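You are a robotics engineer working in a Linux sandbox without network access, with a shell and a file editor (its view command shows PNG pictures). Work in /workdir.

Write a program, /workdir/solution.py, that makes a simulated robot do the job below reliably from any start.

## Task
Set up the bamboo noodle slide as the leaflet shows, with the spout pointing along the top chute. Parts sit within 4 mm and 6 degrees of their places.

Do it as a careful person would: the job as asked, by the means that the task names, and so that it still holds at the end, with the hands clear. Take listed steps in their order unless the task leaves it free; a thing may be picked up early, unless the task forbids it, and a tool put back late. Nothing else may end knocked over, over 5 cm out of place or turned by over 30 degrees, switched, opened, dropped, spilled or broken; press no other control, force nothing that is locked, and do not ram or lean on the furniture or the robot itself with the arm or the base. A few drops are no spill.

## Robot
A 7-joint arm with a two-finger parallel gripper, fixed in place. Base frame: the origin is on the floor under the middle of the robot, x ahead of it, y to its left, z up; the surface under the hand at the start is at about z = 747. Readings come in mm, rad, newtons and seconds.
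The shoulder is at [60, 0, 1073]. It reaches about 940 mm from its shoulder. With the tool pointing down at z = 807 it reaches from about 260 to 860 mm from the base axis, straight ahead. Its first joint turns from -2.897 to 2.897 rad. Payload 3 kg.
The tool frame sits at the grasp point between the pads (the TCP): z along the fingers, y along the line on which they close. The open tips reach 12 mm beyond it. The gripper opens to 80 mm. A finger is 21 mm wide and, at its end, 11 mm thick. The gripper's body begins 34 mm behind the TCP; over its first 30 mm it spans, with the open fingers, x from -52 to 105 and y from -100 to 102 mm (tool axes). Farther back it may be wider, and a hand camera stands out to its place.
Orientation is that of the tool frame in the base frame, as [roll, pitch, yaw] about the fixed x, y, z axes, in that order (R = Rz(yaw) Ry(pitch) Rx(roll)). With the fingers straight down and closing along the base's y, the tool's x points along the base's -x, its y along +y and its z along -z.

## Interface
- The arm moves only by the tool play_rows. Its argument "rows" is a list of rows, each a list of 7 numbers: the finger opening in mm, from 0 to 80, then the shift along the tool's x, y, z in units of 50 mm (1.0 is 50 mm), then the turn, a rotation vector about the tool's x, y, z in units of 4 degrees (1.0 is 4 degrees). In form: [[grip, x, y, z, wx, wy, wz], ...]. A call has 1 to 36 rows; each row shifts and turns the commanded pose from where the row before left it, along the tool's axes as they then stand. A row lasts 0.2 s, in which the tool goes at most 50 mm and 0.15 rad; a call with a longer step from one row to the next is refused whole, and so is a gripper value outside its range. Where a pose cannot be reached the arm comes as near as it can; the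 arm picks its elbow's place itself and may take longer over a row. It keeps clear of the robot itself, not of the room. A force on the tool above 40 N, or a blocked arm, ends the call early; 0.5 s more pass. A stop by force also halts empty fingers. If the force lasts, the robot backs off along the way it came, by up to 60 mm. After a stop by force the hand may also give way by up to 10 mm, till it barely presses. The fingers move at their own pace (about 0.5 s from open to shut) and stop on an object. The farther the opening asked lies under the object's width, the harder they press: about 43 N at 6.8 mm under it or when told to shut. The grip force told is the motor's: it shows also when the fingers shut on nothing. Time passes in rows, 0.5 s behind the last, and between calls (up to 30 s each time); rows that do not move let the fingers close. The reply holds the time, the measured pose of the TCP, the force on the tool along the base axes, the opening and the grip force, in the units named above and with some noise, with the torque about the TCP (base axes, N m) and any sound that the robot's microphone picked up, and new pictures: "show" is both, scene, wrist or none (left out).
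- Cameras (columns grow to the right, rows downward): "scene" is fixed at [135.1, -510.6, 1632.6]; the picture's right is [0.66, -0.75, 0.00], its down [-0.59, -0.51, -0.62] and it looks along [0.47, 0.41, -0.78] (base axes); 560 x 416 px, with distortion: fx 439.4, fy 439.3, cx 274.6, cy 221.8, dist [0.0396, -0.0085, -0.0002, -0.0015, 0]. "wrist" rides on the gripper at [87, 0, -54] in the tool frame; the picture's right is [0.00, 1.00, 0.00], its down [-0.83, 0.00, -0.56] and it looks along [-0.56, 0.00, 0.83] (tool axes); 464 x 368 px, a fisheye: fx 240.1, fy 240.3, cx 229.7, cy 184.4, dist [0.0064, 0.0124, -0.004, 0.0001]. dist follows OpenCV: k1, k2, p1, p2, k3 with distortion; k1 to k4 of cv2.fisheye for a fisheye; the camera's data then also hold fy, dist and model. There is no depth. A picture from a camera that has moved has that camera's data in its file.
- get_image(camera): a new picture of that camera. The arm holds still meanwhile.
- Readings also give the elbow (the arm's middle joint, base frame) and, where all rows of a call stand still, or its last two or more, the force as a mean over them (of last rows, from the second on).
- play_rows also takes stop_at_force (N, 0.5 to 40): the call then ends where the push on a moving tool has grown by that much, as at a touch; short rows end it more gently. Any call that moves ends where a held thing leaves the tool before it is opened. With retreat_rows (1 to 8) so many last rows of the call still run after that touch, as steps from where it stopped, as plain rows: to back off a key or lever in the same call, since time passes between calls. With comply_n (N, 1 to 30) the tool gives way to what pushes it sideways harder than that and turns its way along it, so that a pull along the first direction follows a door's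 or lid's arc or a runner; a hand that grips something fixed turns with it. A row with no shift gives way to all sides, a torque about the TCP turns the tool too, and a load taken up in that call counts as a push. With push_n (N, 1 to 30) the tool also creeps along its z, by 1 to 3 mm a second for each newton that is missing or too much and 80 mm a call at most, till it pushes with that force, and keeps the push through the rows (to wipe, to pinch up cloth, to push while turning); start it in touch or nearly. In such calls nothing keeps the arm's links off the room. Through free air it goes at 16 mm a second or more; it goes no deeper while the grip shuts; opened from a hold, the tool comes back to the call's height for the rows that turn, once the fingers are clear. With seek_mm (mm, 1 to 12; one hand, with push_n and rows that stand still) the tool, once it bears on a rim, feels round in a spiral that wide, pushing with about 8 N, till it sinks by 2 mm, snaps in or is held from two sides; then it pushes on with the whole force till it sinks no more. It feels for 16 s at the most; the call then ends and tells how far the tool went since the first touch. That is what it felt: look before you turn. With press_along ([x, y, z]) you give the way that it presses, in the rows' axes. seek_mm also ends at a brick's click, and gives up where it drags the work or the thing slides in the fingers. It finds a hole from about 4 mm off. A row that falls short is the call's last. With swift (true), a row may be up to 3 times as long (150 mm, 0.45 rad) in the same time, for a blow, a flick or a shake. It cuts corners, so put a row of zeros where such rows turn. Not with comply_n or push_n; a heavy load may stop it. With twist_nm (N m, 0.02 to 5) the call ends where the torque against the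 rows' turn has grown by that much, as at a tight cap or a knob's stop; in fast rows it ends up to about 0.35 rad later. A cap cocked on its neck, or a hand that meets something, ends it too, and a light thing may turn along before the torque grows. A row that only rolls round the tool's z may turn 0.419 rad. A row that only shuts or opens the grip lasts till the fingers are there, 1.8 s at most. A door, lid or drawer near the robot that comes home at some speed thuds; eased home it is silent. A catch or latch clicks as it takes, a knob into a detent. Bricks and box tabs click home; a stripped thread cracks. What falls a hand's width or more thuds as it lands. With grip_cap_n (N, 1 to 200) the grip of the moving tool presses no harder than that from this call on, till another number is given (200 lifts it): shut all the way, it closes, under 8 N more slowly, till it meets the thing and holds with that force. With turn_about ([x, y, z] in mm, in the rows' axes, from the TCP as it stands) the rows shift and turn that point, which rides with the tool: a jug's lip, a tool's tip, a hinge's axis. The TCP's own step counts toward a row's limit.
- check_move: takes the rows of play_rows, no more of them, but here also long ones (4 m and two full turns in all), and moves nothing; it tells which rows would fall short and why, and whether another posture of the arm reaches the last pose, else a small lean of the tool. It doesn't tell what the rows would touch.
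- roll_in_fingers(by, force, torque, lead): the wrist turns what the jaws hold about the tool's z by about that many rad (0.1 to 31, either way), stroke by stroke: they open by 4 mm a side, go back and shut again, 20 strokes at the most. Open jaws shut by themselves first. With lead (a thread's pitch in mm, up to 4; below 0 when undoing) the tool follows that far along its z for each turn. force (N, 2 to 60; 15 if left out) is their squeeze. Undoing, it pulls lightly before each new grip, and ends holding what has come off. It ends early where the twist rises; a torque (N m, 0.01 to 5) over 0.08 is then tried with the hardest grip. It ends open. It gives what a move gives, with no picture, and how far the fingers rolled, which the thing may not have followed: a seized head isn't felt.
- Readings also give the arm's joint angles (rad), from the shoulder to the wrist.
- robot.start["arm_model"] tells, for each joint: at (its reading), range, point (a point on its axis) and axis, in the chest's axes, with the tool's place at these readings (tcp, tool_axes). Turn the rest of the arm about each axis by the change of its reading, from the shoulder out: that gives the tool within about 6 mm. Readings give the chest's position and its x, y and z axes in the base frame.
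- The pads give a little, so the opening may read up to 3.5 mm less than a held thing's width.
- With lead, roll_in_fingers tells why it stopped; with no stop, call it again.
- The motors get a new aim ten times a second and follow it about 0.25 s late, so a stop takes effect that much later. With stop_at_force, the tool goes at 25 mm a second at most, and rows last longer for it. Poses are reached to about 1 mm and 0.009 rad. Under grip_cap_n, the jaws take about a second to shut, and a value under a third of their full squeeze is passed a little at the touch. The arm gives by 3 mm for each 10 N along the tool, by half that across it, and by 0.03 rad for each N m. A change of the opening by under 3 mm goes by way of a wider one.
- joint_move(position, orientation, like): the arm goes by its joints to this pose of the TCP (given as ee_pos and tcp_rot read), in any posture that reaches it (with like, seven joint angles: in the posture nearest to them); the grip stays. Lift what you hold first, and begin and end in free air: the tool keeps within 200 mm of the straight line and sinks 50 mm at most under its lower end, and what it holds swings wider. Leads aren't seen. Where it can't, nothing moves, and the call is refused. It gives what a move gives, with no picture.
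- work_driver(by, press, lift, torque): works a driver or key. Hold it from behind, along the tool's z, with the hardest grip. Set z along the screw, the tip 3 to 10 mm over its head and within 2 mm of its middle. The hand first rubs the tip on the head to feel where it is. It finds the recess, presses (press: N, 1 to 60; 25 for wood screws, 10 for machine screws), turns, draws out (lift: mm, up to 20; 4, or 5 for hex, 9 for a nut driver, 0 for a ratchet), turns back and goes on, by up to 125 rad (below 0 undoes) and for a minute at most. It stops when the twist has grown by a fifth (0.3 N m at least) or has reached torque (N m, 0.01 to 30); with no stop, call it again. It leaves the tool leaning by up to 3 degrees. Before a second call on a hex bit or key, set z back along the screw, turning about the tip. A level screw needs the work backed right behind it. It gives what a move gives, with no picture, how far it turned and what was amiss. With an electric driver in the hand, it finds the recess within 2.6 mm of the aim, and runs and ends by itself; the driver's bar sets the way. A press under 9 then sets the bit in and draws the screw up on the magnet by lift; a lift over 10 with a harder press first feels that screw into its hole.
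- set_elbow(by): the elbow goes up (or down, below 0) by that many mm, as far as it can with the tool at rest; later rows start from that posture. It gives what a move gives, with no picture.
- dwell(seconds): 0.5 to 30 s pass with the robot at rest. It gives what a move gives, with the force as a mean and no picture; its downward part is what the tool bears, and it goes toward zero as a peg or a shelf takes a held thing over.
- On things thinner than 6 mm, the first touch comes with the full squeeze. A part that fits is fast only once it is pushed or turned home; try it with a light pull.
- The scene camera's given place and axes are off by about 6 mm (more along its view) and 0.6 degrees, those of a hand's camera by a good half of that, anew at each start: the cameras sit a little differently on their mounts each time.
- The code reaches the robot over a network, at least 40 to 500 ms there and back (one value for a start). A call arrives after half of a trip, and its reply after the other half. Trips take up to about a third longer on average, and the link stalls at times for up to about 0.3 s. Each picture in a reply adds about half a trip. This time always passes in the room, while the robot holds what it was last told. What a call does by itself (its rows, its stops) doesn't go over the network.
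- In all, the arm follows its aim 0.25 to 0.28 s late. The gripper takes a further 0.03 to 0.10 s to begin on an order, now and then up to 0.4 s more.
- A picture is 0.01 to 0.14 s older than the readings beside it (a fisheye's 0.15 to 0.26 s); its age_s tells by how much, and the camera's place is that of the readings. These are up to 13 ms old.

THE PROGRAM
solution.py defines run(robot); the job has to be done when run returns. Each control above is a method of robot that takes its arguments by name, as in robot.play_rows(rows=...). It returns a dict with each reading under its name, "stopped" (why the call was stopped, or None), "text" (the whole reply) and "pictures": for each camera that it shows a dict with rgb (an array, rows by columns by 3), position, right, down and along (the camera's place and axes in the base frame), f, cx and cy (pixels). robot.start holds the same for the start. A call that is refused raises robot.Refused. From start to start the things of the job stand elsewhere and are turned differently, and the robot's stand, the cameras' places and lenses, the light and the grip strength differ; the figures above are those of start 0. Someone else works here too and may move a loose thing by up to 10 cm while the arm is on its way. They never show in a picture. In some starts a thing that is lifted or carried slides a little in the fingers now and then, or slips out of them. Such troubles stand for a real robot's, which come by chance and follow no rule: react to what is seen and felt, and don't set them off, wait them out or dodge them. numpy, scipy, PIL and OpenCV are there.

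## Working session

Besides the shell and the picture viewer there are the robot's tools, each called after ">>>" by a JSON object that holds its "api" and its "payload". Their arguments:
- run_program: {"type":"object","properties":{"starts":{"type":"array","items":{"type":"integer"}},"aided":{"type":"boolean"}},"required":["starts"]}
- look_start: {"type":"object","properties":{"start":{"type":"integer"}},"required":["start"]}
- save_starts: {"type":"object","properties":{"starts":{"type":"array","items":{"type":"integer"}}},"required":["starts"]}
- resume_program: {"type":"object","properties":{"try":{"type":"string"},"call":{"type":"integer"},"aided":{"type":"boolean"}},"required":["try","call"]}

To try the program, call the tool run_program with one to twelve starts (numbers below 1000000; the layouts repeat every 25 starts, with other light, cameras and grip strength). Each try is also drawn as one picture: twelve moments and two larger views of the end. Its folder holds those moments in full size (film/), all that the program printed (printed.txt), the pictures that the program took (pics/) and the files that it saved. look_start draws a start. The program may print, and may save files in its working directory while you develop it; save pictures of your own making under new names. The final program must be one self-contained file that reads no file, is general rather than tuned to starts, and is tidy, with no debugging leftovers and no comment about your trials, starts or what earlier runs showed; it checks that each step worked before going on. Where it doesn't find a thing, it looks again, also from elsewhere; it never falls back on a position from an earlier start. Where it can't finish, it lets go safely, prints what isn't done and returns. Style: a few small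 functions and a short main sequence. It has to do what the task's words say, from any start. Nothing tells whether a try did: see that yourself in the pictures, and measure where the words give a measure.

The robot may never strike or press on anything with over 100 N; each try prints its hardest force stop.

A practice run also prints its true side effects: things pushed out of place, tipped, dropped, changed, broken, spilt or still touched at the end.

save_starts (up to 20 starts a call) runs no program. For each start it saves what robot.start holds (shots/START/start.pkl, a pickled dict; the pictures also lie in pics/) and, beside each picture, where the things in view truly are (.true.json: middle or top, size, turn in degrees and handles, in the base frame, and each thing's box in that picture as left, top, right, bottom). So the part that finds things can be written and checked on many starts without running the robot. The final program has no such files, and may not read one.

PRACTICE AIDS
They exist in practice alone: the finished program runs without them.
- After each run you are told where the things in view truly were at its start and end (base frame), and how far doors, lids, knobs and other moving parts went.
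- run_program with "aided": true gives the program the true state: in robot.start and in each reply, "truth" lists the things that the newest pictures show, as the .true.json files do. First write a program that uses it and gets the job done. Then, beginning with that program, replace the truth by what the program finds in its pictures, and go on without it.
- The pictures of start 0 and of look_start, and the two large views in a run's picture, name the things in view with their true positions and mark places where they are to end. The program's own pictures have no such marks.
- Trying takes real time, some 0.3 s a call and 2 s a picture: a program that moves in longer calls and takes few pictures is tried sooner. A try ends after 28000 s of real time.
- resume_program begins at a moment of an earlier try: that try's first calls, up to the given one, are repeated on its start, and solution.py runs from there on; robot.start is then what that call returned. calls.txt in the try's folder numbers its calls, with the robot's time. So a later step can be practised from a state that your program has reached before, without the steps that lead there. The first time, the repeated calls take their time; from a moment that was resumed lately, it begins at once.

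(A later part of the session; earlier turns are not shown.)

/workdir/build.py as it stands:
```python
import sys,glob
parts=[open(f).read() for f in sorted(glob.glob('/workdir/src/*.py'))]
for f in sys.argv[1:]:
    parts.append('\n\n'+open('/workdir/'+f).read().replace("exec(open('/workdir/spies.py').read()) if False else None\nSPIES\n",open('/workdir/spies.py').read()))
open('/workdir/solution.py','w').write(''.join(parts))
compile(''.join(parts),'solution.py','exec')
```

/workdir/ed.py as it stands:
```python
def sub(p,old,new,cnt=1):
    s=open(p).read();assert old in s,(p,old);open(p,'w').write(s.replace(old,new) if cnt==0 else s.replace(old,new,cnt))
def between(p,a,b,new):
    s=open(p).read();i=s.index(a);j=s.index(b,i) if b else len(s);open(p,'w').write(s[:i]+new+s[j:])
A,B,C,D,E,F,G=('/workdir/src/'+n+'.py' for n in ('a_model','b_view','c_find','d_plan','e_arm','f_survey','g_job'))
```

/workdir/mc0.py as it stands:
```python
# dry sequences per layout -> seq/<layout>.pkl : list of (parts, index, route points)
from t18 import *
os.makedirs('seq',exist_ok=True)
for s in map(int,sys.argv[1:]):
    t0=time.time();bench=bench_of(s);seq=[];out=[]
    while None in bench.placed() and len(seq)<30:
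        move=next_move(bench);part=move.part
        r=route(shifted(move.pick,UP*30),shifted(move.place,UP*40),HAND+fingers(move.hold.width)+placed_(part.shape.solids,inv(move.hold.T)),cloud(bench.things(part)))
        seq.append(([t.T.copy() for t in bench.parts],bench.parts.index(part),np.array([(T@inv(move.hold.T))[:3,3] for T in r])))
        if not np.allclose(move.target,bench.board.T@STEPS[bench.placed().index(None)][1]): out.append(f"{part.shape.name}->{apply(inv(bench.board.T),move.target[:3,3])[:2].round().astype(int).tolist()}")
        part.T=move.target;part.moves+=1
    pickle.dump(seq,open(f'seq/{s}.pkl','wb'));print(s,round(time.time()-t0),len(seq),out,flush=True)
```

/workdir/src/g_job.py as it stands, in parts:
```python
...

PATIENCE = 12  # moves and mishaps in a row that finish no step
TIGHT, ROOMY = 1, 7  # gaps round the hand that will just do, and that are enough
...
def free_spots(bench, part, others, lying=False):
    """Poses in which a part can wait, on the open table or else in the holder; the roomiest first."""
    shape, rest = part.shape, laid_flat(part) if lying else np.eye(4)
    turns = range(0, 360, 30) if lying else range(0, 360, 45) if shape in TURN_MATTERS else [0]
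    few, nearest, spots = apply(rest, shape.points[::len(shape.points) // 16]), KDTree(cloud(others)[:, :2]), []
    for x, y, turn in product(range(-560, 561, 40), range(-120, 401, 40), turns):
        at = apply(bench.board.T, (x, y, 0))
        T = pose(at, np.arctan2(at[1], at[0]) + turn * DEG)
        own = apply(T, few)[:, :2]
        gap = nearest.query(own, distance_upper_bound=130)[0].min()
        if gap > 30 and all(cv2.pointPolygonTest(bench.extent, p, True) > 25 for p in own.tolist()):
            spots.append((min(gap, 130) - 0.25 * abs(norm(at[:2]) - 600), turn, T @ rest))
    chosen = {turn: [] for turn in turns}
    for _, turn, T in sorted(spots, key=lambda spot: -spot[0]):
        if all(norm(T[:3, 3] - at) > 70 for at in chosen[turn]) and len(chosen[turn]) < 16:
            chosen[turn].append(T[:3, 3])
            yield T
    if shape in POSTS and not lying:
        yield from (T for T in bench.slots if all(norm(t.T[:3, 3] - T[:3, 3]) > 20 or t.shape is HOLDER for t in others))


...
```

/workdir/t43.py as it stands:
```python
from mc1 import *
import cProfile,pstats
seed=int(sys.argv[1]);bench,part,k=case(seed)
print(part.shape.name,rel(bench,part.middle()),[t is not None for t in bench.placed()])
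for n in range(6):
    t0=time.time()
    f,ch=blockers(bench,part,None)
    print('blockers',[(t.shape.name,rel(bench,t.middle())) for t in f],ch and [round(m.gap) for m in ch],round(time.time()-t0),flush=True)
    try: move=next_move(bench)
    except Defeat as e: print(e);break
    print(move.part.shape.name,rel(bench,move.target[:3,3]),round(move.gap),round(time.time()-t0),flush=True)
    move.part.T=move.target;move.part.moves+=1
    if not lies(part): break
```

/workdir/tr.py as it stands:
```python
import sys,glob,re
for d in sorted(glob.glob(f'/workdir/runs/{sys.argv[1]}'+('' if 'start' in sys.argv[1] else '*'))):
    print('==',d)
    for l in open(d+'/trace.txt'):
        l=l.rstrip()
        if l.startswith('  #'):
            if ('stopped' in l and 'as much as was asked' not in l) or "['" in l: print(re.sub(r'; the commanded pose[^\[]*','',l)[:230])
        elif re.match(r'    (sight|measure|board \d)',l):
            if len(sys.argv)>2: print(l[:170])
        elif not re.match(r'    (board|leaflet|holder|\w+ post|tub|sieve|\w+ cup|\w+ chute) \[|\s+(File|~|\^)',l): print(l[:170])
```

View /workdir/start0/pics/000_scene.png

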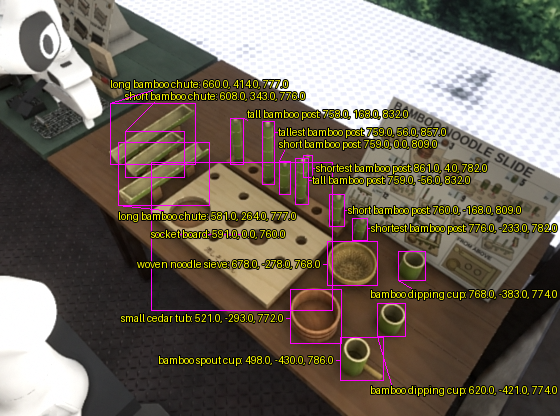

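```bash
cd /workdir && pkill -f t43.py; ls runs | tail -12; ls runs/022_start44 | head -20; ls runs/022_start44/film; cat dev.py | head -70
```

```text
021_start20
021_start22
021_start23
021_start3
022_start28
022_start32
022_start34
022_start42
022_start44
022_start45
022_start48
022_start49
calls.txt
cases.pkl
film
film.png
log.pkl
pics
printed.txt
solution.py
state108.pkl
state114.pkl
state129.pkl
state145.pkl
state159.pkl
state172.pkl
state18.pkl
state186.pkl
state202.pkl
state215.pkl
state228.pkl
state242.pkl
00_0s.png
01_26s.png
02_75s.png
03_108s.png
04_137s.png
05_175s.png
06_236s.png
07_297s.png
08_404s.png
09_528s.png
10_656s.png
11_790s.png
import pickle,glob,sys,time,os
for f in sorted(glob.glob('/workdir/src/*.py')):
    exec(compile(open(f).read(),f,'exec'))
np.set_printoptions(precision=2,suppress=True,linewidth=170)
NAMES={'socket board':BOARD,'shortest bamboo post':SHORTEST,'short bamboo post':SHORT,'tall bamboo post':TALL,'tallest bamboo post':TALLEST,'long bamboo chute':LONG_CHUTE,'short bamboo chute':SHORT_CHUTE,'bamboo dipping cup':CUP,'bamboo spout cup':SPOUT_CUP,'small cedar tub':TUB,'woven noodle sieve':SIEVE}
def true_things(tr):
    return [Thing(NAMES[t['name']],pose((*t['centre'][:2],t['foot_top_z'][0]),t['yaw']*DEG)) for t in tr if t['name'] in NAMES]
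def overlay(view,things,others=(),sc=3,crop=True,reach=2,size=None):
    im=cv2.resize(view.lens['rgb'][:,:,::-1],None,fx=sc,fy=sc,interpolation=cv2.INTER_CUBIC);U=[]
    for t in things:
        rows=visible_rows(t,view,[s for o in others if o is not t for s in o.solids()])
        if not len(rows): continue
        off,cl,fo=find_edges(view,rows,reach);uv=(view.project(rows[:,:3])+.5)*sc-.5;U.append(uv)
        for u,o,c in zip(uv,off,cl):
            cv2.circle(im,tuple(np.round(u*4).astype(int)),4,(0,0,255) if c<.25 else (255,0,0) if abs(o)<1.2 else (255,0,255),-1,cv2.LINE_AA,2)
    if crop and U:
        U=np.vstack(U);lo=np.maximum(U.min(0)-25,0).astype(int);hi=(U.max(0)+25).astype(int);im=im[lo[1]:hi[1],lo[0]:hi[0]]
    im=im[::-1,::-1] if view.fisheye else im
    if size:
        k=min(size[0]/im.shape[1],size[1]/im.shape[0]);im=cv2.resize(im,None,fx=k,fy=k,interpolation=cv2.INTER_AREA)
        o=np.zeros((size[1],size[0],3),'u1');o[:im.shape[0],:im.shape[1]]=im[:size[1],:size[0]];im=o
    return np.ascontiguousarray(im)
def sheet(ims,nc,name='v/a.png'):
    ims=list(ims)
    while len(ims)%nc: ims.append(ims[0]*0)
    cv2.imwrite('/workdir/'+name,np.vstack([np.hstack(ims[i:i+nc]) for i in range(0,len(ims),nc)]))
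LEAF={0:(347,235,-2),1:(307,307,14),2:(324,287,-10),3:(247,293,1),4:(308,272,3),5:(269,294,-1),6:(341,303,5),7:(317,234,5),9:(284,245,-5),14:(320,266,1),17:(383,250,1),24:(334,268,2)}
def fixed_truth(tr):
    TT=true_things(tr)
    for t in TT:
        if t.shape is SPOUT_CUP: t.T=t.T@pose((-19,0,0))
    return TT
def layout(s):
    import tl
    TT=fixed_truth(tl.things(s%25));b=[t for t in TT if t.shape is BOARD][0]
    x,y,a=LEAF.get(s%25,(320,265,0))
    return b,[t for t in TT if t is not b],Thing(LEAFLET,b.T@pose((x,y,0),a*DEG))
def load(run):
    d=glob.glob(f'/workdir/runs/{run}*')[0];L=pickle.load(open(d+'/log.pkl','rb'))
    for cam in ('wrist','scene'):
        files=iter(sorted(glob.glob(f'{d}/pics/*_{cam}.png')))
        for _,_,r in L:
            if cam in r['pictures']: r['pictures'][cam]['rgb']=cv2.imread(next(files))[:,:,::-1].copy()
    return L
def state(path):
    d=pickle.load(open(glob.glob('/workdir/runs/'+path+'.pkl')[0],'rb'));S={s.name:s for s in (*KIT,BOARD,HOLDER,LEAFLET)}
    fx=[Thing(S[n],T) for n,T in d['fix']];b=Bench(fx[0]);b.fixtures=fx;b.parts=[Thing(S[n],T) for n,T in d['parts']];b.extent=d['extent'];b.slots=[fx[-1].T@T for T in HOLDER_SLOTS]
    cam=Camera();cam.mount,cam.tint=d['mount'],d['tint'];return b,cam
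```

```bash
cd /workdir && cat > e1.py <<'E'
from ed import *
sub(G,'''        gap = nearest.query(own, distance_upper_bound=130)[0].min()
        if gap > 30 and all(cv2.pointPolygonTest(bench.extent, p, True) > 25 for p in own.tolist()):
            spots.append((min(gap, 130) - 0.25 * abs(norm(at[:2]) - 600), turn, T @ rest))
''','''        to_edge = min(cv2.pointPolygonTest(bench.extent, p, True) for p in own.tolist())
        gap = min(nearest.query(own, distance_upper_bound=130)[0].min(), to_edge + 5, 130)
        if gap > 30:
            spots.append((gap - 0.25 * abs(norm(at[:2]) - 600), turn, T @ rest))
''')
sub(G,'PATIENCE = 12','PATIENCE = 18')
E
python e1.py && python build.py && (OMP_NUM_THREADS=1 python mc0.py 0 2 4 6 8 10 12 14 16 18 20 22 24 > o1.txt 2>&1 &) ; OMP_NUM_THREADS=1 timeout 550 python mc0.py 1 3 5 7 9 11 13 15 17 19 21 23 > o2.txt 2>&1; sleep 20; cat o1.txt o2.txt
```

```text
0 25 16 ['tallest post->[360, 80]']
2 34 17 ['tall post->[360, 0]', 'tallest post->[480, -40]']
4 22 16 ['tallest post->[360, 80]']
6 33 16 ['tallest post->[360, 0]']
8 21 16 ['tallest post->[360, 0]']
10 37 18 ['tall post->[440, 40]', 'tallest post->[440, -80]', 'tall post->[320, 80]']
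12 17 16 ['tallest post->[360, 0]']
14 41 17 ['tallest post->[320, 0]', 'tall post->[400, 120]']
16 24 16 ['tallest post->[360, 0]']
18 26 17 ['tall post->[360, -40]', 'tallest post->[480, -80]']
20 21 17 ['tallest post->[360, 0]', 'long chute->[-400, 80]']
22 20 17 ['spout cup->[360, 0]', 'tallest post->[480, -80]']
24 23 18 ['tallest post->[360, 0]', 'tall post->[280, -80]', 'short chute->[360, 40]']
1 46 17 ['tallest post->[320, 0]', 'tall post->[360, 160]']
3 23 17 ['tallest post->[360, 0]', 'short chute->[400, 0]']
5 17 16 ['tallest post->[360, 80]']
7 47 17 ['tallest post->[360, 0]', 'shortest post->[440, 40]']
9 41 19 ['tallest post->[320, -40]', 'tall post->[480, -40]', 'short post->[320, -120]', 'short chute->[-440, 80]']
11 24 16 ['tallest post->[400, 0]']
13 52 18 ['tall post->[400, 120]', 'shortest post->[111, 185]', 'tallest post->[480, 0]']
15 20 17 ['tall post->[360, 0]', 'tallest post->[480, -40]']
17 30 17 ['tall post->[360, -40]', 'short post->[480, -80]']
19 24 17 ['tall post->[320, 0]', 'tallest post->[400, 120]']
21 32 17 ['tallest post->[320, -40]', 'shortest post->[280, 40]']
23 18 17 ['tallest post->[320, 0]', 'long chute->[-400, 120]']
```

```bash
cd /workdir && cat wrap.py spies.py | head -90; python build.py wrap.py && python -c "import ast;ast.parse(open('solution.py').read())" && rm -rf src_023 && cp -r src src_023; df -h /workdir | tail -1
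```

```text
# ---- dev wrapper
import pickle,time,traceback,functools
np.set_printoptions(precision=1,suppress=True,linewidth=200)
NAMES={'socket board':BOARD,'shortest bamboo post':SHORTEST,'short bamboo post':SHORT,'tall bamboo post':TALL,'tallest bamboo post':TALLEST,'long bamboo chute':LONG_CHUTE,'short bamboo chute':SHORT_CHUTE,'bamboo dipping cup':CUP,'bamboo spout cup':SPOUT_CUP,'small cedar tub':TUB,'woven noodle sieve':SIEVE}
class Rec:
    def __init__(s,robot):
        s.r=robot;s.start=robot.start;s.log=[('start',{},s.slim(robot.start))];s.Refused=robot.Refused;s.out=open('trace.txt','w');s.npic=0;s.last=robot.start;s.t0=time.process_time()
    def slim(s,r):
        r=dict(r);r['pictures']={k:{a:b for a,b in p.items() if a!='rgb'} for k,p in r.get('pictures',{}).items()};return r
    def say(s,*a): print(*a,file=s.out,flush=True)
    def __getattr__(s,name):
        def f(**kw):
            r=getattr(s.r,name)(**kw);s.log.append((name,kw,s.slim(r)))
            if r.get('pictures'): s.npic+=1
            if 'ee_pos' in r:
                s.last=r
                o={k:v for k,v in kw.items() if k not in('rows','show','press_along')}
                s.say(f"  #{len(s.log)-1} n{len(kw.get('rows',[]))}",o or '',np.array(r['ee_pos']),'F',np.array(r['wrist_force']),'w',r['gripper_width'],f"pic{s.npic}" if r.get('pictures') else '',r['stopped'] or '',[l for l in r['text'].split('\n') if l.split(':')[0] not in ('t','ee_pos','tcp_rot','wrist_force','moment','gripper_width','finger_force','joint angles','elbow',"joints allow a turn about the tool's z of",'chest position','chest axes','mean force','stopped') and not l.startswith(('stopped','picture'))] or '')
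            return r
        return f
REC=None
def truth_err(part):
    c=[t for t in REC.last.get('truth',[]) if NAMES.get(t['name']) is part.shape]
    if not c: return ''
    m=apply(part.T,(part.shape.points.min(0)+part.shape.points.max(0))/2)
    t=min(c,key=lambda t:norm(m-t['centre']))
    return f"est-true {m-t['centre']} tilt {np.degrees(np.arccos(min(1,part.T[2,2]))):.1f}/{t['tilt']}"+(f" yaw {np.degrees(wrap(heading(part.T)-t['yaw']*DEG)):.1f}" if part.shape in (*CHUTES,SPOUT_CUP,BOARD) else '')
def spy(name,before=None,after=None):
    f=globals()[name]
    @functools.wraps(f)
    def g(*a,**k):
        if before: before(*a,**k)
        r=f(*a,**k)
        if after: after(r,*a,**k)
        return r
    globals()[name]=g
LASTFIT=[]
spy('fit',after=lambda r,*a,**k:(LASTFIT.append(r),LASTFIT.__delitem__(slice(0,-4))))
exec(open('/workdir/spies.py').read()) if False else None
SPIES
_run=run
def run(robot):
    global REC
    REC=Rec(robot)
    try: _run(REC)
    except Exception:
        REC.say(traceback.format_exc());print(traceback.format_exc().strip().split(chr(10))[-1])
    finally:
        print('cpu',round(time.process_time()-REC.t0));pickle.dump(REC.log,open('log.pkl','wb'))
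def rel(bench,T): return apply(inv(bench.board.T),T[:3,3]).round().astype(int)
spy('carry',before=lambda arm,bench,move:REC.say(f"CARRY #{len(REC.log)-1} {move.part.shape.name} {rel(bench,move.part.T)}{' lying' if lies(move.part) else ''} to {rel(bench,move.target)} gap {move.gap:.0f} pick {np.degrees(polar(move.pick)[3:5]).round()} place {np.degrees(polar(move.place)[3:5]).round()} cost {move.hold.cost:.1f}"))
spy('sight',after=lambda r,part,*a:REC.say(f"    sight {LASTFIT[-1].support:.2f}/{LASTFIT[-1].count}",truth_err(part)))
OLD=[0]
spy('measure',before=lambda arm,*a:OLD.__setitem__(0,arm.load.T.copy()),after=lambda r,arm,bench,part,view:REC.say(f"    measure {LASTFIT[-1].support:.2f}/{LASTFIT[-1].count} d",untwist(arm.load.T@inv(OLD[0]))*[1,1,1,57,57,57],truth_err(part)))
_fb=Bench.follow_board
def _fb2(s,views):
    T=s.board.T.copy();r=_fb(s,views);REC.say(f"    board {LASTFIT[-1].support:.2f}/{LASTFIT[-1].count}",untwist(inv(T)@r)*[1,1,1,57,57,57],truth_err(s.board));return r
Bench.follow_board=_fb2
spy('insert',after=lambda r,arm,seated,*a:REC.say("    insert",r,arm.T[:3,3]-seated[:3,3]))
spy('survey',after=lambda b,arm:(REC.say('SURVEY mount',untwist(arm.camera.mount)*[1,1,1,57,57,57],arm.camera.tint,truth_err(b.board)),[REC.say('   ',t.shape.name,apply(inv(b.board.T),t.T[:3,3]),round(wrap(heading(t.T)-heading(b.board.T))/DEG)) for t in b.things()]))
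def _tr(bench,part): return [(rel(bench,pose(t['centre'])).tolist(),t['tilt']) for t in REC.last.get('truth',[]) if NAMES.get(t['name']) is part.shape]
spy('find_near',before=lambda arm,bench,part,spot:dump_state(arm,bench),after=lambda r,arm,bench,part,spot:REC.say(f'FIND #{len(REC.log)-1}',part.shape.name,'lost '+str(_tr(bench,part)) if part in bench.lost else 'found',rel(bench,part.T),truth_err(part)))
_mi=Mishap.__init__
Mishap.__init__=lambda s,*a:(REC.say('MISHAP',*a,f'(last fit {LASTFIT[-1].support:.2f}/{LASTFIT[-1].count})'),_mi(s,*a))[1]

def dump_state(arm,bench,*a):
    pickle.dump(dict(mount=arm.camera.mount,tint=arm.camera.tint,extent=bench.extent,fix=[(t.shape.name,t.T) for t in bench.fixtures],parts=[(t.shape.name,t.T) for t in bench.parts]),open(f'state{len(REC.log)-1}.pkl','wb'))
spy('next_move',before=lambda bench,*a:dump_state(ARM[0],bench))
ARM=[0];_ai=Arm.__init__
Arm.__init__=lambda s,r:(ARM.__setitem__(0,s),_ai(s,r))[1]
def resume_from(path):
    def survey(arm):
        d=pickle.load(open(path,'rb'));S={s.name:s for s in (*KIT,BOARD,HOLDER,LEAFLET)};arm.camera.mount,arm.camera.tint=d['mount'],d['tint']
        fx=[Thing(S[n],T) for n,T in d['fix']];b=Bench(fx[0]);b.fixtures=fx;b.parts=[Thing(S[n],T) for n,T in d['parts']];b.extent=d['extent'];b.slots=[fx[-1].T@T for T in HOLDER_SLOTS];arm.opening=arm.width;return b
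    globals()['survey']=survey
/dev/vda        252G  2.0G   80G   3% /
```

>>> {"api": "run_program", "payload": {"starts": [26,27,29,30,35,38,39,46,47]}}

```text
start 26: the program ran to its end; ended at 774 s after 304 calls; force stops 0; side effects: none; picture: runs/023_start26/film.png
truly, at the start (base frame, mm): socket board middle [384.0, 407.0, 760.0], turned -47.0 degrees; shortest bamboo post middle [547.0, 712.0, 782.0], turned 79.0 degrees; shortest bamboo post middle [536.0, 616.0, 782.0], turned -128.0 degrees; short bamboo post middle [516.0, 535.0, 809.0], turned -42.0 degrees; short bamboo post middle [640.0, 421.0, 809.0], turned -42.0 degrees; tall bamboo post middle [392.0, 648.0, 832.0], turned -42.0 degrees; tall bamboo post middle [557.0, 497.0, 832.0], turned -42.0 degrees; tallest bamboo post middle [475.0, 572.0, 857.0], turned -42.0 degrees; long bamboo chute middle [239.0, 623.0, 777.0], turned 43.0 degrees; short bamboo chute middle [182.0, 668.0, 776.0], turned -136.0 degrees; long bamboo chute middle [143.0, 734.0, 777.0], turned 43.0 degrees; bamboo dipping cup middle [629.0, 16.0, 774.0], turned -43.0 degrees; bamboo dipping cup middle [823.0, 149.0, 774.0], turned 23.0 degrees; bamboo spout cup middle [716.0, 64.0, 786.0], turned -12.0 degrees; small cedar tub middle [593.0, 199.0, 772.0], turned -40.0 degrees; woven noodle sieve middle [710.0, 297.0, 768.0], turned -117.0 degrees
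truly, at the end (base frame, mm): socket board middle [384.0, 407.0, 760.0], turned -47.0 degrees; shortest bamboo post middle [401.0, 286.0, 790.0], turned 179.0 degrees; short bamboo post middle [531.0, 345.0, 813.0], turned 168.0 degrees; short bamboo post middle [471.0, 291.0, 813.0], turned -23.0 degrees; tall bamboo post middle [479.0, 414.0, 836.0], turned -61.0 degrees; tall bamboo post middle [397.0, 502.0, 836.0], turned -2.0 degrees; tallest bamboo post middle [322.0, 583.0, 861.0], turned -31.0 degrees; long bamboo chute middle [439.0, 458.0, 935.0], turned -47.0 degrees; short bamboo chute middle [502.0, 317.0, 888.0], turned -137.0 degrees; long bamboo chute middle [360.0, 330.0, 843.0], turned 133.0 degrees; bamboo dipping cup middle [426.0, 364.0, 782.0], turned -10.0 degrees; bamboo dipping cup middle [372.0, 422.0, 782.0], turned 37.0 degrees; bamboo spout cup middle [335.0, 569.0, 994.0], turned -47.0 degrees; small cedar tub middle [259.0, 460.0, 780.0], turned 9.0 degrees; woven noodle sieve middle [259.0, 459.0, 798.0], turned -78.0 degrees; post holder middle [516.0, 535.0, 757.0], turned -42.0 degrees
Trying again: stopped in row 2: the held thing left the tool; the commanded pose is now the measured one
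Trying again: the short chute isn't where it was
The slide is set up.
cpu 135

start 27: the program ran to its end; ended at 704 s after 267 calls; force stops 0; side effects: none; picture: runs/023_start27/film.png
truly, at the start (base frame, mm): socket board middle [371.0, 442.0, 760.0], turned -45.0 degrees; shortest bamboo post middle [581.0, 569.0, 782.0], turned 149.0 degrees; shortest bamboo post middle [526.0, 687.0, 782.0], turned -28.0 degrees; short bamboo post middle [496.0, 567.0, 809.0], turned -45.0 degrees; short bamboo post middle [615.0, 448.0, 809.0], turned -45.0 degrees; tall bamboo post middle [378.0, 686.0, 832.0], turned -45.0 degrees; tall bamboo post middle [536.0, 528.0, 832.0], turned -45.0 degrees; tallest bamboo post middle [457.0, 607.0, 857.0], turned -45.0 degrees; long bamboo chute middle [261.0, 706.0, 777.0], turned -134.0 degrees; short bamboo chute middle [66.0, 682.0, 776.0], turned 39.0 degrees; long bamboo chute middle [28.0, 799.0, 777.0], turned 51.0 degrees; bamboo dipping cup middle [823.0, 265.0, 774.0], turned 2.0 degrees; bamboo dipping cup middle [769.0, 138.0, 774.0], turned -169.0 degrees; bamboo spout cup middle [726.0, 372.0, 786.0], turned -49.0 degrees; small cedar tub middle [552.0, 178.0, 772.0], turned 159.0 degrees; woven noodle sieve middle [638.0, 304.0, 768.0], turned -35.0 degrees
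truly, at the end (base frame, mm): socket board middle [371.0, 442.0, 760.0], turned -45.0 degrees; shortest bamboo post middle [308.0, 407.0, 790.0], turned -152.0 degrees; shortest bamboo post middle [393.0, 322.0, 790.0], turned 83.0 degrees; short bamboo post middle [520.0, 386.0, 813.0], turned -78.0 degrees; short bamboo post middle [463.0, 329.0, 813.0], turned -44.0 degrees; tall bamboo post middle [466.0, 453.0, 836.0], turned -64.0 degrees; tall bamboo post middle [381.0, 538.0, 836.0], turned -30.0 degrees; tallest bamboo post middle [303.0, 615.0, 861.0], turned -34.0 degrees; long bamboo chute middle [424.0, 495.0, 935.0], turned -45.0 degrees; short bamboo chute middle [491.0, 356.0, 888.0], turned -135.0 degrees; long bamboo chute middle [350.0, 364.0, 843.0], turned 135.0 degrees; bamboo dipping cup middle [360.0, 457.0, 782.0], turned 104.0 degrees; bamboo dipping cup middle [416.0, 401.0, 782.0], turned -109.0 degrees; bamboo spout cup middle [316.0, 602.0, 994.0], turned -45.0 degrees; small cedar tub middle [244.0, 491.0, 780.0], turned -151.0 degrees; woven noodle sieve middle [245.0, 491.0, 798.0], turned 4.0 degrees
The slide is set up.
cpu 98

start 29: the program ran to its end; ended at 636 s after 246 calls; force stops 0; side effects: none; picture: runs/023_start29/film.png
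truly, at the start (base frame, mm): socket board middle [270.0, 405.0, 760.0], turned -45.0 degrees; shortest bamboo post middle [447.0, 596.0, 782.0], turned 40.0 degrees; shortest bamboo post middle [624.0, 331.0, 782.0], turned -133.0 degrees; short bamboo post middle [390.0, 532.0, 809.0], turned -45.0 degrees; short bamboo post middle [509.0, 413.0, 809.0], turned -45.0 degrees; tall bamboo post middle [272.0, 651.0, 832.0], turned -45.0 degrees; tall bamboo post middle [430.0, 492.0, 832.0], turned -45.0 degrees; tallest bamboo post middle [351.0, 571.0, 857.0], turned -45.0 degrees; long bamboo chute middle [87.0, 617.0, 777.0], turned 38.0 degrees; short bamboo chute middle [312.0, 810.0, 776.0], turned 125.0 degrees; long bamboo chute middle [0.0, 690.0, 777.0], turned -128.0 degrees; bamboo dipping cup middle [722.0, 205.0, 774.0], turned 46.0 degrees; bamboo dipping cup middle [627.0, 119.0, 774.0], turned 3.0 degrees; bamboo spout cup middle [558.0, 23.0, 786.0], turned -130.0 degrees; small cedar tub middle [429.0, 125.0, 772.0], turned -56.0 degrees; woven noodle sieve middle [571.0, 257.0, 768.0], turned -46.0 degrees
truly, at the end (base frame, mm): socket board middle [270.0, 405.0, 760.0], turned -45.0 degrees; shortest bamboo post middle [292.0, 285.0, 790.0], turned 20.0 degrees; shortest bamboo post middle [207.0, 369.0, 790.0], turned -74.0 degrees; short bamboo post middle [418.0, 348.0, 813.0], turned -84.0 degrees; short bamboo post middle [362.0, 291.0, 813.0], turned -5.0 degrees; tall bamboo post middle [281.0, 501.0, 836.0], turned -55.0 degrees; tall bamboo post middle [366.0, 415.0, 836.0], turned -44.0 degrees; tallest bamboo post middle [203.0, 578.0, 861.0], turned -34.0 degrees; long bamboo chute middle [324.0, 458.0, 935.0], turned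 -45.0 degrees; short bamboo chute middle [390.0, 320.0, 888.0], turned -135.0 degrees; long bamboo chute middle [250.0, 328.0, 843.0], turned 135.0 degrees; bamboo dipping cup middle [258.0, 420.0, 782.0], turned 57.0 degrees; bamboo dipping cup middle [315.0, 363.0, 782.0], turned 63.0 degrees; bamboo spout cup middle [217.0, 565.0, 994.0], turned -45.0 degrees; small cedar tub middle [144.0, 455.0, 780.0], turned 2.0 degrees; woven noodle sieve middle [144.0, 454.0, 798.0], turned 4.0 degrees
The slide is set up.
cpu 98

start 30: the program ran to its end; ended at 770 s after 296 calls; force stops 0; side effects: none; picture: runs/023_start30/film.png
truly, at the start (base frame, mm): socket board middle [251.0, 416.0, 760.0], turned -42.0 degrees; shortest bamboo post middle [347.0, 726.0, 782.0], turned -105.0 degrees; shortest bamboo post middle [717.0, 212.0, 782.0], turned 65.0 degrees; short bamboo post middle [413.0, 547.0, 809.0], turned -44.0 degrees; short bamboo post middle [533.0, 430.0, 809.0], turned -44.0 degrees; tall bamboo post middle [293.0, 665.0, 832.0], turned -44.0 degrees; tall bamboo post middle [453.0, 508.0, 832.0], turned -44.0 degrees; tallest bamboo post middle [373.0, 586.0, 857.0], turned -44.0 degrees; long bamboo chute middle [98.0, 610.0, 777.0], turned 45.0 degrees; short bamboo chute middle [-6.0, 655.0, 776.0], turned -129.0 degrees; long bamboo chute middle [-68.0, 757.0, 777.0], turned -138.0 degrees; bamboo dipping cup middle [620.0, 158.0, 774.0], turned 117.0 degrees; bamboo dipping cup middle [670.0, 336.0, 774.0], turned 43.0 degrees; bamboo spout cup middle [584.0, 49.0, 786.0], turned -6.0 degrees; small cedar tub middle [428.0, 144.0, 772.0], turned -67.0 degrees; woven noodle sieve middle [552.0, 280.0, 768.0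], turned -36.0 degrees
truly, at the end (base frame, mm): socket board middle [251.0, 416.0, 760.0], turned -42.0 degrees; shortest bamboo post middle [278.0, 296.0, 790.0], turned 96.0 degrees; shortest bamboo post middle [189.0, 377.0, 790.0], turned 145.0 degrees; short bamboo post middle [402.0, 366.0, 813.0], turned -85.0 degrees; short bamboo post middle [348.0, 307.0, 813.0], turned -9.0 degrees; tall bamboo post middle [345.0, 431.0, 836.0], turned -54.0 degrees; tall bamboo post middle [257.0, 512.0, 836.0], turned -25.0 degrees; tallest bamboo post middle [175.0, 586.0, 861.0], turned -24.0 degrees; long bamboo chute middle [301.0, 472.0, 935.0], turned -42.0 degrees; short bamboo chute middle [375.0, 337.0, 888.0], turned -132.0 degrees; long bamboo chute middle [233.0, 338.0, 843.0], turned 138.0 degrees; bamboo dipping cup middle [297.0, 377.0, 782.0], turned 178.0 degrees; bamboo dipping cup middle [239.0, 431.0, 782.0], turned 43.0 degrees; bamboo spout cup middle [190.0, 573.0, 994.0], turned -42.0 degrees; small cedar tub middle [122.0, 459.0, 780.0], turned -11.0 degrees; woven noodle sieve middle [122.0, 459.0, 798.0], turned 21.0 degrees
Trying again: the sieve isn't between the fingers
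Trying again: stopped in row 7: the held thing left the tool; the commanded pose is now the measured one
Trying again: stopped in row 11: the held thing left the tool; the commanded pose is now the measured one
The slide is set up.
cpu 121

start 35: the program ran to its end; ended at 785 s after 304 calls; force stops 0; side effects: none; picture: runs/023_start35/film.png
truly, at the start (base frame, mm): socket board middle [355.0, 444.0, 760.0], turned -41.0 degrees; shortest bamboo post middle [426.0, 735.0, 782.0], turned 122.0 degrees; shortest bamboo post middle [623.0, 590.0, 782.0], turned 135.0 degrees; short bamboo post middle [497.0, 560.0, 809.0], turned -44.0 degrees; short bamboo post middle [617.0, 442.0, 809.0], turned -44.0 degrees; tall bamboo post middle [377.0, 677.0, 832.0], turned -44.0 degrees; tall bamboo post middle [537.0, 521.0, 832.0], turned -44.0 degrees; tallest bamboo post middle [457.0, 599.0, 857.0], turned -44.0 degrees; long bamboo chute middle [187.0, 642.0, 777.0], turned 48.0 degrees; short bamboo chute middle [77.0, 793.0, 776.0], turned 28.0 degrees; long bamboo chute middle [152.0, 719.0, 777.0], turned -132.0 degrees; bamboo dipping cup middle [762.0, 324.0, 774.0], turned 47.0 degrees; bamboo dipping cup middle [632.0, 33.0, 774.0], turned 41.0 degrees; bamboo spout cup middle [541.0, 217.0, 786.0], turned 72.0 degrees; small cedar tub middle [782.0, 136.0, 772.0], turned 118.0 degrees; woven noodle sieve middle [643.0, 291.0, 768.0], turned -41.0 degrees
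truly, at the end (base frame, mm): socket board middle [355.0, 444.0, 760.0], turned -41.0 degrees; shortest bamboo post middle [384.0, 326.0, 790.0], turned -146.0 degrees; shortest bamboo post middle [294.0, 405.0, 790.0], turned 5.0 degrees; short bamboo post middle [506.0, 397.0, 813.0], turned -105.0 degrees; short bamboo post middle [454.0, 337.0, 813.0], turned -15.0 degrees; tall bamboo post middle [449.0, 460.0, 836.0], turned -52.0 degrees; tall bamboo post middle [359.0, 540.0, 836.0], turned -32.0 degrees; tallest bamboo post middle [277.0, 613.0, 861.0], turned -31.0 degrees; long bamboo chute middle [405.0, 501.0, 935.0], turned -41.0 degrees; short bamboo chute middle [481.0, 367.0, 888.0], turned -131.0 degrees; long bamboo chute middle [338.0, 365.0, 843.0], turned 138.0 degrees; bamboo dipping cup middle [342.0, 459.0, 782.0], turned 48.0 degrees; bamboo dipping cup middle [402.0, 406.0, 782.0], turned 122.0 degrees; bamboo spout cup middle [291.0, 600.0, 994.0], turned -41.0 degrees; small cedar tub middle [226.0, 485.0, 780.0], turned 178.0 degrees; woven noodle sieve middle [226.0, 485.0, 798.0], turned 0.0 degrees
Trying again: stopped in row 4: the held thing left the tool; the commanded pose is now the measured one
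The slide is set up.
cpu 140

start 38: the program ran to its end; ended at 747 s after 267 calls; force stops 0; side effects: none; picture: runs/023_start38/film.png
truly, at the start (base frame, mm): socket board middle [399.0, 415.0, 760.0], turned -49.0 degrees; shortest bamboo post middle [617.0, 523.0, 782.0], turned 93.0 degrees; shortest bamboo post middle [492.0, 683.0, 782.0], turned -46.0 degrees; short bamboo post middle [532.0, 532.0, 809.0], turned -45.0 degrees; short bamboo post middle [651.0, 413.0, 809.0], turned -45.0 degrees; tall bamboo post middle [413.0, 651.0, 832.0], turned -45.0 degrees; tall bamboo post middle [571.0, 492.0, 832.0], turned -45.0 degrees; tallest bamboo post middle [492.0, 571.0, 857.0], turned -45.0 degrees; long bamboo chute middle [254.0, 641.0, 777.0], turned 45.0 degrees; short bamboo chute middle [218.0, 716.0, 776.0], turned -127.0 degrees; long bamboo chute middle [99.0, 749.0, 777.0], turned -136.0 degrees; bamboo dipping cup middle [887.0, 155.0, 774.0], turned 159.0 degrees; bamboo dipping cup middle [605.0, 234.0, 774.0], turned 43.0 degrees; bamboo spout cup middle [590.0, 117.0, 786.0], turned -122.0 degrees; small cedar tub middle [658.0, 35.0, 772.0], turned 136.0 degrees; woven noodle sieve middle [737.0, 175.0, 768.0], turned -125.0 degrees
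truly, at the end (base frame, mm): socket board middle [399.0, 415.0, 760.0], turned -49.0 degrees; shortest bamboo post middle [411.0, 294.0, 790.0], turned -47.0 degrees; short bamboo post middle [542.0, 348.0, 813.0], turned -75.0 degrees; short bamboo post middle [482.0, 296.0, 813.0], turned -45.0 degrees; tall bamboo post middle [494.0, 419.0, 836.0], turned -64.0 degrees; tall bamboo post middle [416.0, 510.0, 836.0], turned -24.0 degrees; tallest bamboo post middle [343.0, 593.0, 861.0], turned -36.0 degrees; long bamboo chute middle [455.0, 464.0, 935.0], turned -50.0 degrees; short bamboo chute middle [513.0, 322.0, 888.0], turned -139.0 degrees; long bamboo chute middle [372.0, 340.0, 843.0], turned 131.0 degrees; bamboo dipping cup middle [389.0, 432.0, 782.0], turned -32.0 degrees; bamboo dipping cup middle [441.0, 371.0, 782.0], turned 73.0 degrees; bamboo spout cup middle [357.0, 579.0, 994.0], turned -48.0 degrees; small cedar tub middle [276.0, 474.0, 780.0], turned -164.0 degrees; woven noodle sieve middle [276.0, 474.0, 798.0], turned -75.0 degrees; post holder middle [532.0, 532.0, 757.0], turned -45.0 degrees
The slide is set up.
cpu 93

start 39: the program ran to its end; ended at 680 s after 282 calls; force stops 0; side effects: none; picture: runs/023_start39/film.png
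truly, at the start (base frame, mm): socket board middle [384.0, 445.0, 760.0], turned -47.0 degrees; shortest bamboo post middle [548.0, 614.0, 782.0], turned -155.0 degrees; shortest bamboo post middle [732.0, 385.0, 782.0], turned 64.0 degrees; short bamboo post middle [496.0, 567.0, 809.0], turned -45.0 degrees; short bamboo post middle [615.0, 448.0, 809.0], turned -45.0 degrees; tall bamboo post middle [378.0, 686.0, 832.0], turned -45.0 degrees; tall bamboo post middle [536.0, 527.0, 832.0], turned -45.0 degrees; tallest bamboo post middle [457.0, 607.0, 857.0], turned -45.0 degrees; long bamboo chute middle [198.0, 641.0, 777.0], turned 51.0 degrees; short bamboo chute middle [135.0, 717.0, 776.0], turned -138.0 degrees; long bamboo chute middle [76.0, 827.0, 777.0], turned 47.0 degrees; bamboo dipping cup middle [836.0, 201.0, 774.0], turned 97.0 degrees; bamboo dipping cup middle [634.0, 1.0, 774.0], turned 67.0 degrees; bamboo spout cup middle [690.0, 86.0, 786.0], turned 36.0 degrees; small cedar tub middle [543.0, 177.0, 772.0], turned 153.0 degrees; woven noodle sieve middle [657.0, 290.0, 768.0], turned 19.0 degrees
truly, at the end (base frame, mm): socket board middle [384.0, 445.0, 760.0], turned -47.0 degrees; short bamboo post middle [530.0, 383.0, 813.0], turned -75.0 degrees; short bamboo post middle [472.0, 328.0, 813.0], turned -36.0 degrees; tall bamboo post middle [397.0, 540.0, 836.0], turned -45.0 degrees; tall bamboo post middle [479.0, 452.0, 836.0], turned -44.0 degrees; tallest bamboo post middle [322.0, 620.0, 861.0], turned -38.0 degrees; long bamboo chute middle [439.0, 495.0, 935.0], turned -47.0 degrees; short bamboo chute middle [501.0, 355.0, 888.0], turned -137.0 degrees; long bamboo chute middle [359.0, 368.0, 843.0], turned 133.0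 degrees; bamboo dipping cup middle [373.0, 460.0, 782.0], turned -163.0 degrees; bamboo dipping cup middle [427.0, 403.0, 782.0], turned 112.0 degrees; bamboo spout cup middle [335.0, 607.0, 994.0], turned -47.0 degrees; small cedar tub middle [258.0, 498.0, 780.0], turned -155.0 degrees; woven noodle sieve middle [258.0, 498.0, 798.0], turned 58.0 degrees; post holder middle [496.0, 567.0, 757.0], turned -45.0 degrees
The slide is set up.
cpu 121

start 46: the program ran to its end; ended at 676 s after 265 calls; force stops 0; side effects: none; picture: runs/023_start46/film.png
truly, at the start (base frame, mm): socket board middle [444.0, 354.0, 760.0], turned -48.0 degrees; shortest bamboo post middle [513.0, 656.0, 782.0], turned -15.0 degrees; shortest bamboo post middle [659.0, 529.0, 782.0], turned 138.0 degrees; short bamboo post middle [552.0, 499.0, 809.0], turned -42.0 degrees; short bamboo post middle [676.0, 385.0, 809.0], turned -42.0 degrees; tall bamboo post middle [428.0, 612.0, 832.0], turned -42.0 degrees; tall bamboo post middle [594.0, 461.0, 832.0], turned -42.0 degrees; tallest bamboo post middle [511.0, 536.0, 857.0], turned -42.0 degrees; long bamboo chute middle [261.0, 561.0, 777.0], turned 49.0 degrees; short bamboo chute middle [205.0, 627.0, 776.0], turned -130.0 degrees; long bamboo chute middle [150.0, 754.0, 777.0], turned 31.0 degrees; bamboo dipping cup middle [836.0, 144.0, 774.0], turned 115.0 degrees; bamboo dipping cup middle [725.0, -48.0, 774.0], turned -36.0 degrees; bamboo spout cup middle [766.0, 31.0, 786.0], turned 163.0 degrees; small cedar tub middle [626.0, 114.0, 772.0], turned -70.0 degrees; woven noodle sieve middle [736.0, 213.0, 768.0], turned -49.0 degrees
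truly, at the end (base frame, mm): socket board middle [444.0, 354.0, 760.0], turned -48.0 degrees; short bamboo post middle [589.0, 290.0, 813.0], turned -113.0 degrees; short bamboo post middle [530.0, 237.0, 813.0], turned -31.0 degrees; tall bamboo post middle [539.0, 360.0, 836.0], turned -70.0 degrees; tall bamboo post middle [459.0, 449.0, 836.0], turned -21.0 degrees; tallest bamboo post middle [385.0, 531.0, 861.0], turned -35.0 degrees; long bamboo chute middle [500.0, 404.0, 935.0], turned -48.0 degrees; short bamboo chute middle [560.0, 264.0, 888.0], turned -138.0 degrees; long bamboo chute middle [419.0, 278.0, 843.0], turned 132.0 degrees; bamboo dipping cup middle [433.0, 370.0, 782.0], turned -160.0 degrees; bamboo dipping cup middle [485.0, 312.0, 782.0], turned -35.0 degrees; bamboo spout cup middle [398.0, 516.0, 994.0], turned -48.0 degrees; small cedar tub middle [318.0, 411.0, 780.0], turned -21.0 degrees; woven noodle sieve middle [318.0, 411.0, 798.0], turned -26.0 degrees; post holder middle [552.0, 499.0, 757.0], turned -42.0 degrees
The slide is set up.
cpu 131

start 47: the program ran to its end; ended at 680 s after 259 calls; force stops 0; side effects: none; picture: runs/023_start47/film.png
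truly, at the start (base frame, mm): socket board middle [392.0, 404.0, 760.0], turned -42.0 degrees; shortest bamboo post middle [350.0, 759.0, 782.0], turned -148.0 degrees; shortest bamboo post middle [543.0, 647.0, 782.0], turned -163.0 degrees; short bamboo post middle [522.0, 531.0, 809.0], turned -48.0 degrees; short bamboo post middle [635.0, 407.0, 809.0], turned -48.0 degrees; tall bamboo post middle [408.0, 655.0, 832.0], turned -48.0 degrees; tall bamboo post middle [559.0, 489.0, 832.0], turned -48.0 degrees; tallest bamboo post middle [484.0, 572.0, 857.0], turned -48.0 degrees; long bamboo chute middle [224.0, 602.0, 777.0], turned 43.0 degrees; short bamboo chute middle [75.0, 803.0, 776.0], turned -128.0 degrees; long bamboo chute middle [133.0, 686.0, 777.0], turned -142.0 degrees; bamboo dipping cup middle [888.0, 123.0, 774.0], turned -70.0 degrees; bamboo dipping cup middle [706.0, -46.0, 774.0], turned 88.0 degrees; bamboo spout cup middle [797.0, 82.0, 786.0], turned 152.0 degrees; small cedar tub middle [604.0, 211.0, 772.0], turned -147.0 degrees; woven noodle sieve middle [749.0, 302.0, 768.0], turned 171.0 degrees
truly, at the end (base frame, mm): socket board middle [392.0, 404.0, 760.0], turned -42.0 degrees; shortest bamboo post middle [331.0, 365.0, 790.0], turned -128.0 degrees; shortest bamboo post middle [419.0, 285.0, 790.0], turned -43.0 degrees; short bamboo post middle [543.0, 354.0, 813.0], turned -177.0 degrees; short bamboo post middle [489.0, 295.0, 813.0], turned -18.0 degrees; tall bamboo post middle [398.0, 499.0, 836.0], turned -37.0 degrees; tall bamboo post middle [487.0, 419.0, 836.0], turned -48.0 degrees; tallest bamboo post middle [317.0, 573.0, 861.0], turned -38.0 degrees; long bamboo chute middle [443.0, 458.0, 935.0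], turned -42.0 degrees; short bamboo chute middle [517.0, 325.0, 888.0], turned -132.0 degrees; long bamboo chute middle [375.0, 325.0, 843.0], turned 138.0 degrees; bamboo dipping cup middle [440.0, 365.0, 782.0], turned 90.0 degrees; bamboo dipping cup middle [380.0, 419.0, 782.0], turned 118.0 degrees; bamboo spout cup middle [331.0, 561.0, 994.0], turned -42.0 degrees; small cedar tub middle [264.0, 447.0, 780.0], turned -106.0 degrees; woven noodle sieve middle [264.0, 446.0, 798.0], turned -151.0 degrees
The slide is set up.
cpu 89
```

```bash
cd /workdir; python tr.py 023 | cut -c1-260 | head -90
```

```text
== /workdir/runs/023_start26
SURVEY mount [-0.1 -2.7  0.3  0.1  0.2  0.1] [-0.1 -0.3]
CARRY #22 tub [295  11   0] to [-125  -55    8] gap 27 pick [-0. -0.] place [7. 0.] cost 0.0
    insert True [ 0.   0.2 -0.3]
CARRY #35 sieve [303 161   0] to [-125  -55   30] gap 22 pick [4. 0.] place [ 8. -0.] cost 0.0
    insert True [ 0.5  0.3 -0.6]
CARRY #48 dipping cup [487 143   0] to [-20   3   8] gap 19 pick [ 2. -0.] place [-26.  -0.] cost 0.0
  #55 n21  [822.9 149.8 838.5] F [-0.2  0.9  4.2] w 0.0  stopped in row 2: the held thing left the tool
MISHAP stopped in row 2: the held thing left the tool; the commanded pose is now the measured one (last fit 0.86/165)
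FIND #62 dipping cup found [480 151  -1]
CARRY #62 dipping cup [480 151  -1] to [-20   3   8] gap 19 pick [-1. -0.] place [-26.  -0.] cost 0.0
    insert True [-0.5  0.2 -0.1]
CARRY #75 dipping cup [452 -88   0] to [60  3  8] gap 16 pick [ 1. -0.] place [33. -0.] cost 0.0
    insert True [-0.3 -0.2 -0.6]
CARRY #90 tallest post [-59 179   4] to [320   0   0] gap 30 pick [1. 0.] place [ 0. -0.] cost 0.0
    insert True [ 0.6  0.9 -0.9]
CARRY #103 shortest post [-49 253   0] to [-20 -70   8] gap 14 pick [184.  -0.] place [43. -0.] cost 0.0
    insert True [-0.2  1.2 -0.7]
CARRY #118 tall post [-170  171    4] to [360 160   0] gap 30 pick [4. 0.] place [ 0. -0.] cost 0.0
    insert True [-0.1  0.5 -1.1]
CARRY #132 shortest post [-110  327    0] to [100 -70   8] gap 20 pick [ 0. 24.] place [117.  24.] cost 2.5
    insert True [-1.3  0.7 -0.4]
CARRY #148 short post [164 197   4] to [145 -15   8] gap 18 pick [-21.  -0.] place [ 1. -0.] cost 0.0
    insert True [ 0.1  0.6 -1.2]
CARRY #163 short post [ -3 184   4] to [145  65   8] gap 16 pick [137. -24.] place [ -0. -24.] cost 2.5
    insert True [0.5 0.3 0.1]
CARRY #177 tall post [360 161   0] to [60 75  8] gap 30 pick [ 0. -0.] place [ 2. -0.] cost 0.0
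    insert True [ 0.6  0.2 -0.7]
CARRY #192 tall post [ 52 188   4] to [-60  75   8] gap 19 pick [-19.   0.] place [11. -0.] cost 0.0
    insert True [ 0.2  1.2 -0.4]
CARRY #205 tallest post [321  -1   0] to [-170   75    8] gap 30 pick [-0. -0.] place [ 2. -0.] cost 0.0
    insert True [1.1 0.5 0. ]
CARRY #219 long chute [-403   46    0] to [ 40 -70  66] gap 18 pick [-38.   0.] place [96. -0.] cost 8.0
    insert True [ 1.1 -0.1 -0.6]
CARRY #234 short chute [-328   31    0] to [-440   40    0] gap 16 pick [149.  -0.] place [-45.  -0.] cost 9.1
MISHAP the short chute isn't where it was (last fit 0.02/228)
FIND #242 short chute found [-315   95   -1]
CARRY #242 short chute [-315   95   -1] to [-440   40    0] gap 17 pick [168. -22.] place [-38. -22.] cost 20.4
    insert True [-0.1  0.8 -1.8]
CARRY #257 short chute [-440   40    0] to [145  25 112] gap 30 pick [135.  -0.] place [10. -0.] cost 0.0
    insert True [ 0.3  0.1 -0.3]
CARRY #272 long chute [-257   40    0] to [  0  75 158] gap 11 pick [-29. -12.] place [-100.  -12.] cost 7.8
    insert True [ 0.1 -0.2 -0.4]
CARRY #286 spout cup [462  -1   0] to [-170   75  208] gap 30 pick [62.  0.] place [-28.  -0.] cost 0.0
    insert True [0.  0.1 0.2]
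== /workdir/runs/023_start27
SURVEY mount [ 1.   3.2  1.3 -0.  -0.1  0.1] [-0.1 -0.3]
CARRY #22 tub [315 -59   0] to [-125  -55    8] gap 30 pick [ 3. -0.] place [6. 0.] cost 0.0
    insert True [-0.  -0.2  0.3]
CARRY #35 sieve [286  91   0] to [-125  -55   30] gap 22 pick [ 3. -0.] place [ 7. -0.] cost 0.0
    insert True [0.1 0.9 0.4]
CARRY #48 dipping cup [445 192   0] to [-20   3   8] gap 20 pick [-3. 12.] place [63. 12.] cost 0.6
    insert True [-0.   0.5  0. ]
CARRY #61 dipping cup [496  67   0] to [60  3  8] gap 24 pick [ 4. -0.] place [31. -0.] cost 0.0
    insert True [ 0.4 -0.   0.3]
CARRY #74 tall post [ 56 177   4] to [360   0   0] gap 25 pick [39.  0.] place [ 0. -0.] cost 0.0
    insert True [ 0.1 -0.7 -1.6]
CARRY #87 shortest post [ 59 238   0] to [-20 -70   8] gap 17 pick [-90. -24.] place [-38. -24.] cost 5.5
    insert True [0.6 0.4 0. ]
CARRY #101 tallest post [-56 177   4] to [480 -40   0] gap 30 pick [1. 0.] place [ 0. -0.] cost 0.0
    insert True [ 0.3 -0.5 -0.2]
CARRY #116 shortest post [-63 282   0] to [100 -70   8] gap 15 pick [ 2. 12.] place [126.  12.] cost 0.6
    insert True [-1.3  0.1 -0.6]
CARRY #132 short post [168 178   4] to [145 -15   8] gap 30 pick [-1. -0.] place [-0. -0.] cost 0.0
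    insert True [ 0.9  0.9 -0.6]
CARRY #147 short post [  0 177   4] to [145  65   8] gap 18 pick [6. 0.] place [-12.  -0.] cost 0.0
    insert True [-0.   0.1 -0.5]
CARRY #160 tall post [-168  177    4] to [60 75  8] gap 30 pick [4. 0.] place [ 1. -0.] cost 0.0
    insert True [-0.6  0.5 -0.6]
CARRY #174 tall post [359   0   0] to [-60  75   8] gap 19 pick [-30.  -0.] place [10. -0.] cost 0.0
    insert True [-0.5  0.   0.3]
CARRY #188 tallest post [478 -44  -1] to [-170   75    8] gap 30 pick [0. 0.] place [ 1. -0.] cost 0.0
    insert True [-0.   0.3  0.9]
CARRY #202 long chute [-494    9    0] to [ 40 -70  66] gap 30 pick [-39.   0.] place [95. -0.] cost 5.0
    insert True [ 0.4  0.1 -0.2]
CARRY #217 short chute [-385  -48    0] to [145  25 112] gap 30 pick [135.   0.] place [ 9. -0.] cost 0.0
    insert True [ 1.4 -0.1 -0.6]
CARRY #233 long chute [-266  109    0] to [  0  75 158] gap 10 pick [-26.  24.] place [92. 24.] cost 9.7
    insert True [-0.3  0.2 -0.3]
CARRY #248 spout cup [280 203   0] to [-170   75  208] gap 26 pick [22.  0.] place [-9. -0.] cost 0.0
    insert True [-0.  -0.3  1. ]
== /workdir/runs/023_start29
SURVEY mount [ 0.   0.3 -1.6  0.1 -0.2  0.3] [-0.1 -0.3]
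CARRY #22 tub [309 -85   0] to [-125  -55    8] gap 29 pick [  3. -12.] place [  6. -12.] cost 0.6
    insert True [-0.3  1.5 -0.2]
CARRY #37 sieve [316 107   0] to [-125  -55   30] gap 22 pick [ 6. -0.] place [ 9. -0.] cost 0.0
    insert True [ 0.7  0.8 -0.3]
CARRY #50 dipping cup [459 176   0] to [-20   3   8] gap 19 pick [-1. -0.] place [-33.  -0.] cost 0.0
    insert True [0.2 0.2 0.1]
CARRY #64 dipping cup [453  49   0] to [60  3  8] gap 24 pick [ 4. -0.] place [26. -0.] cost 0.0
```

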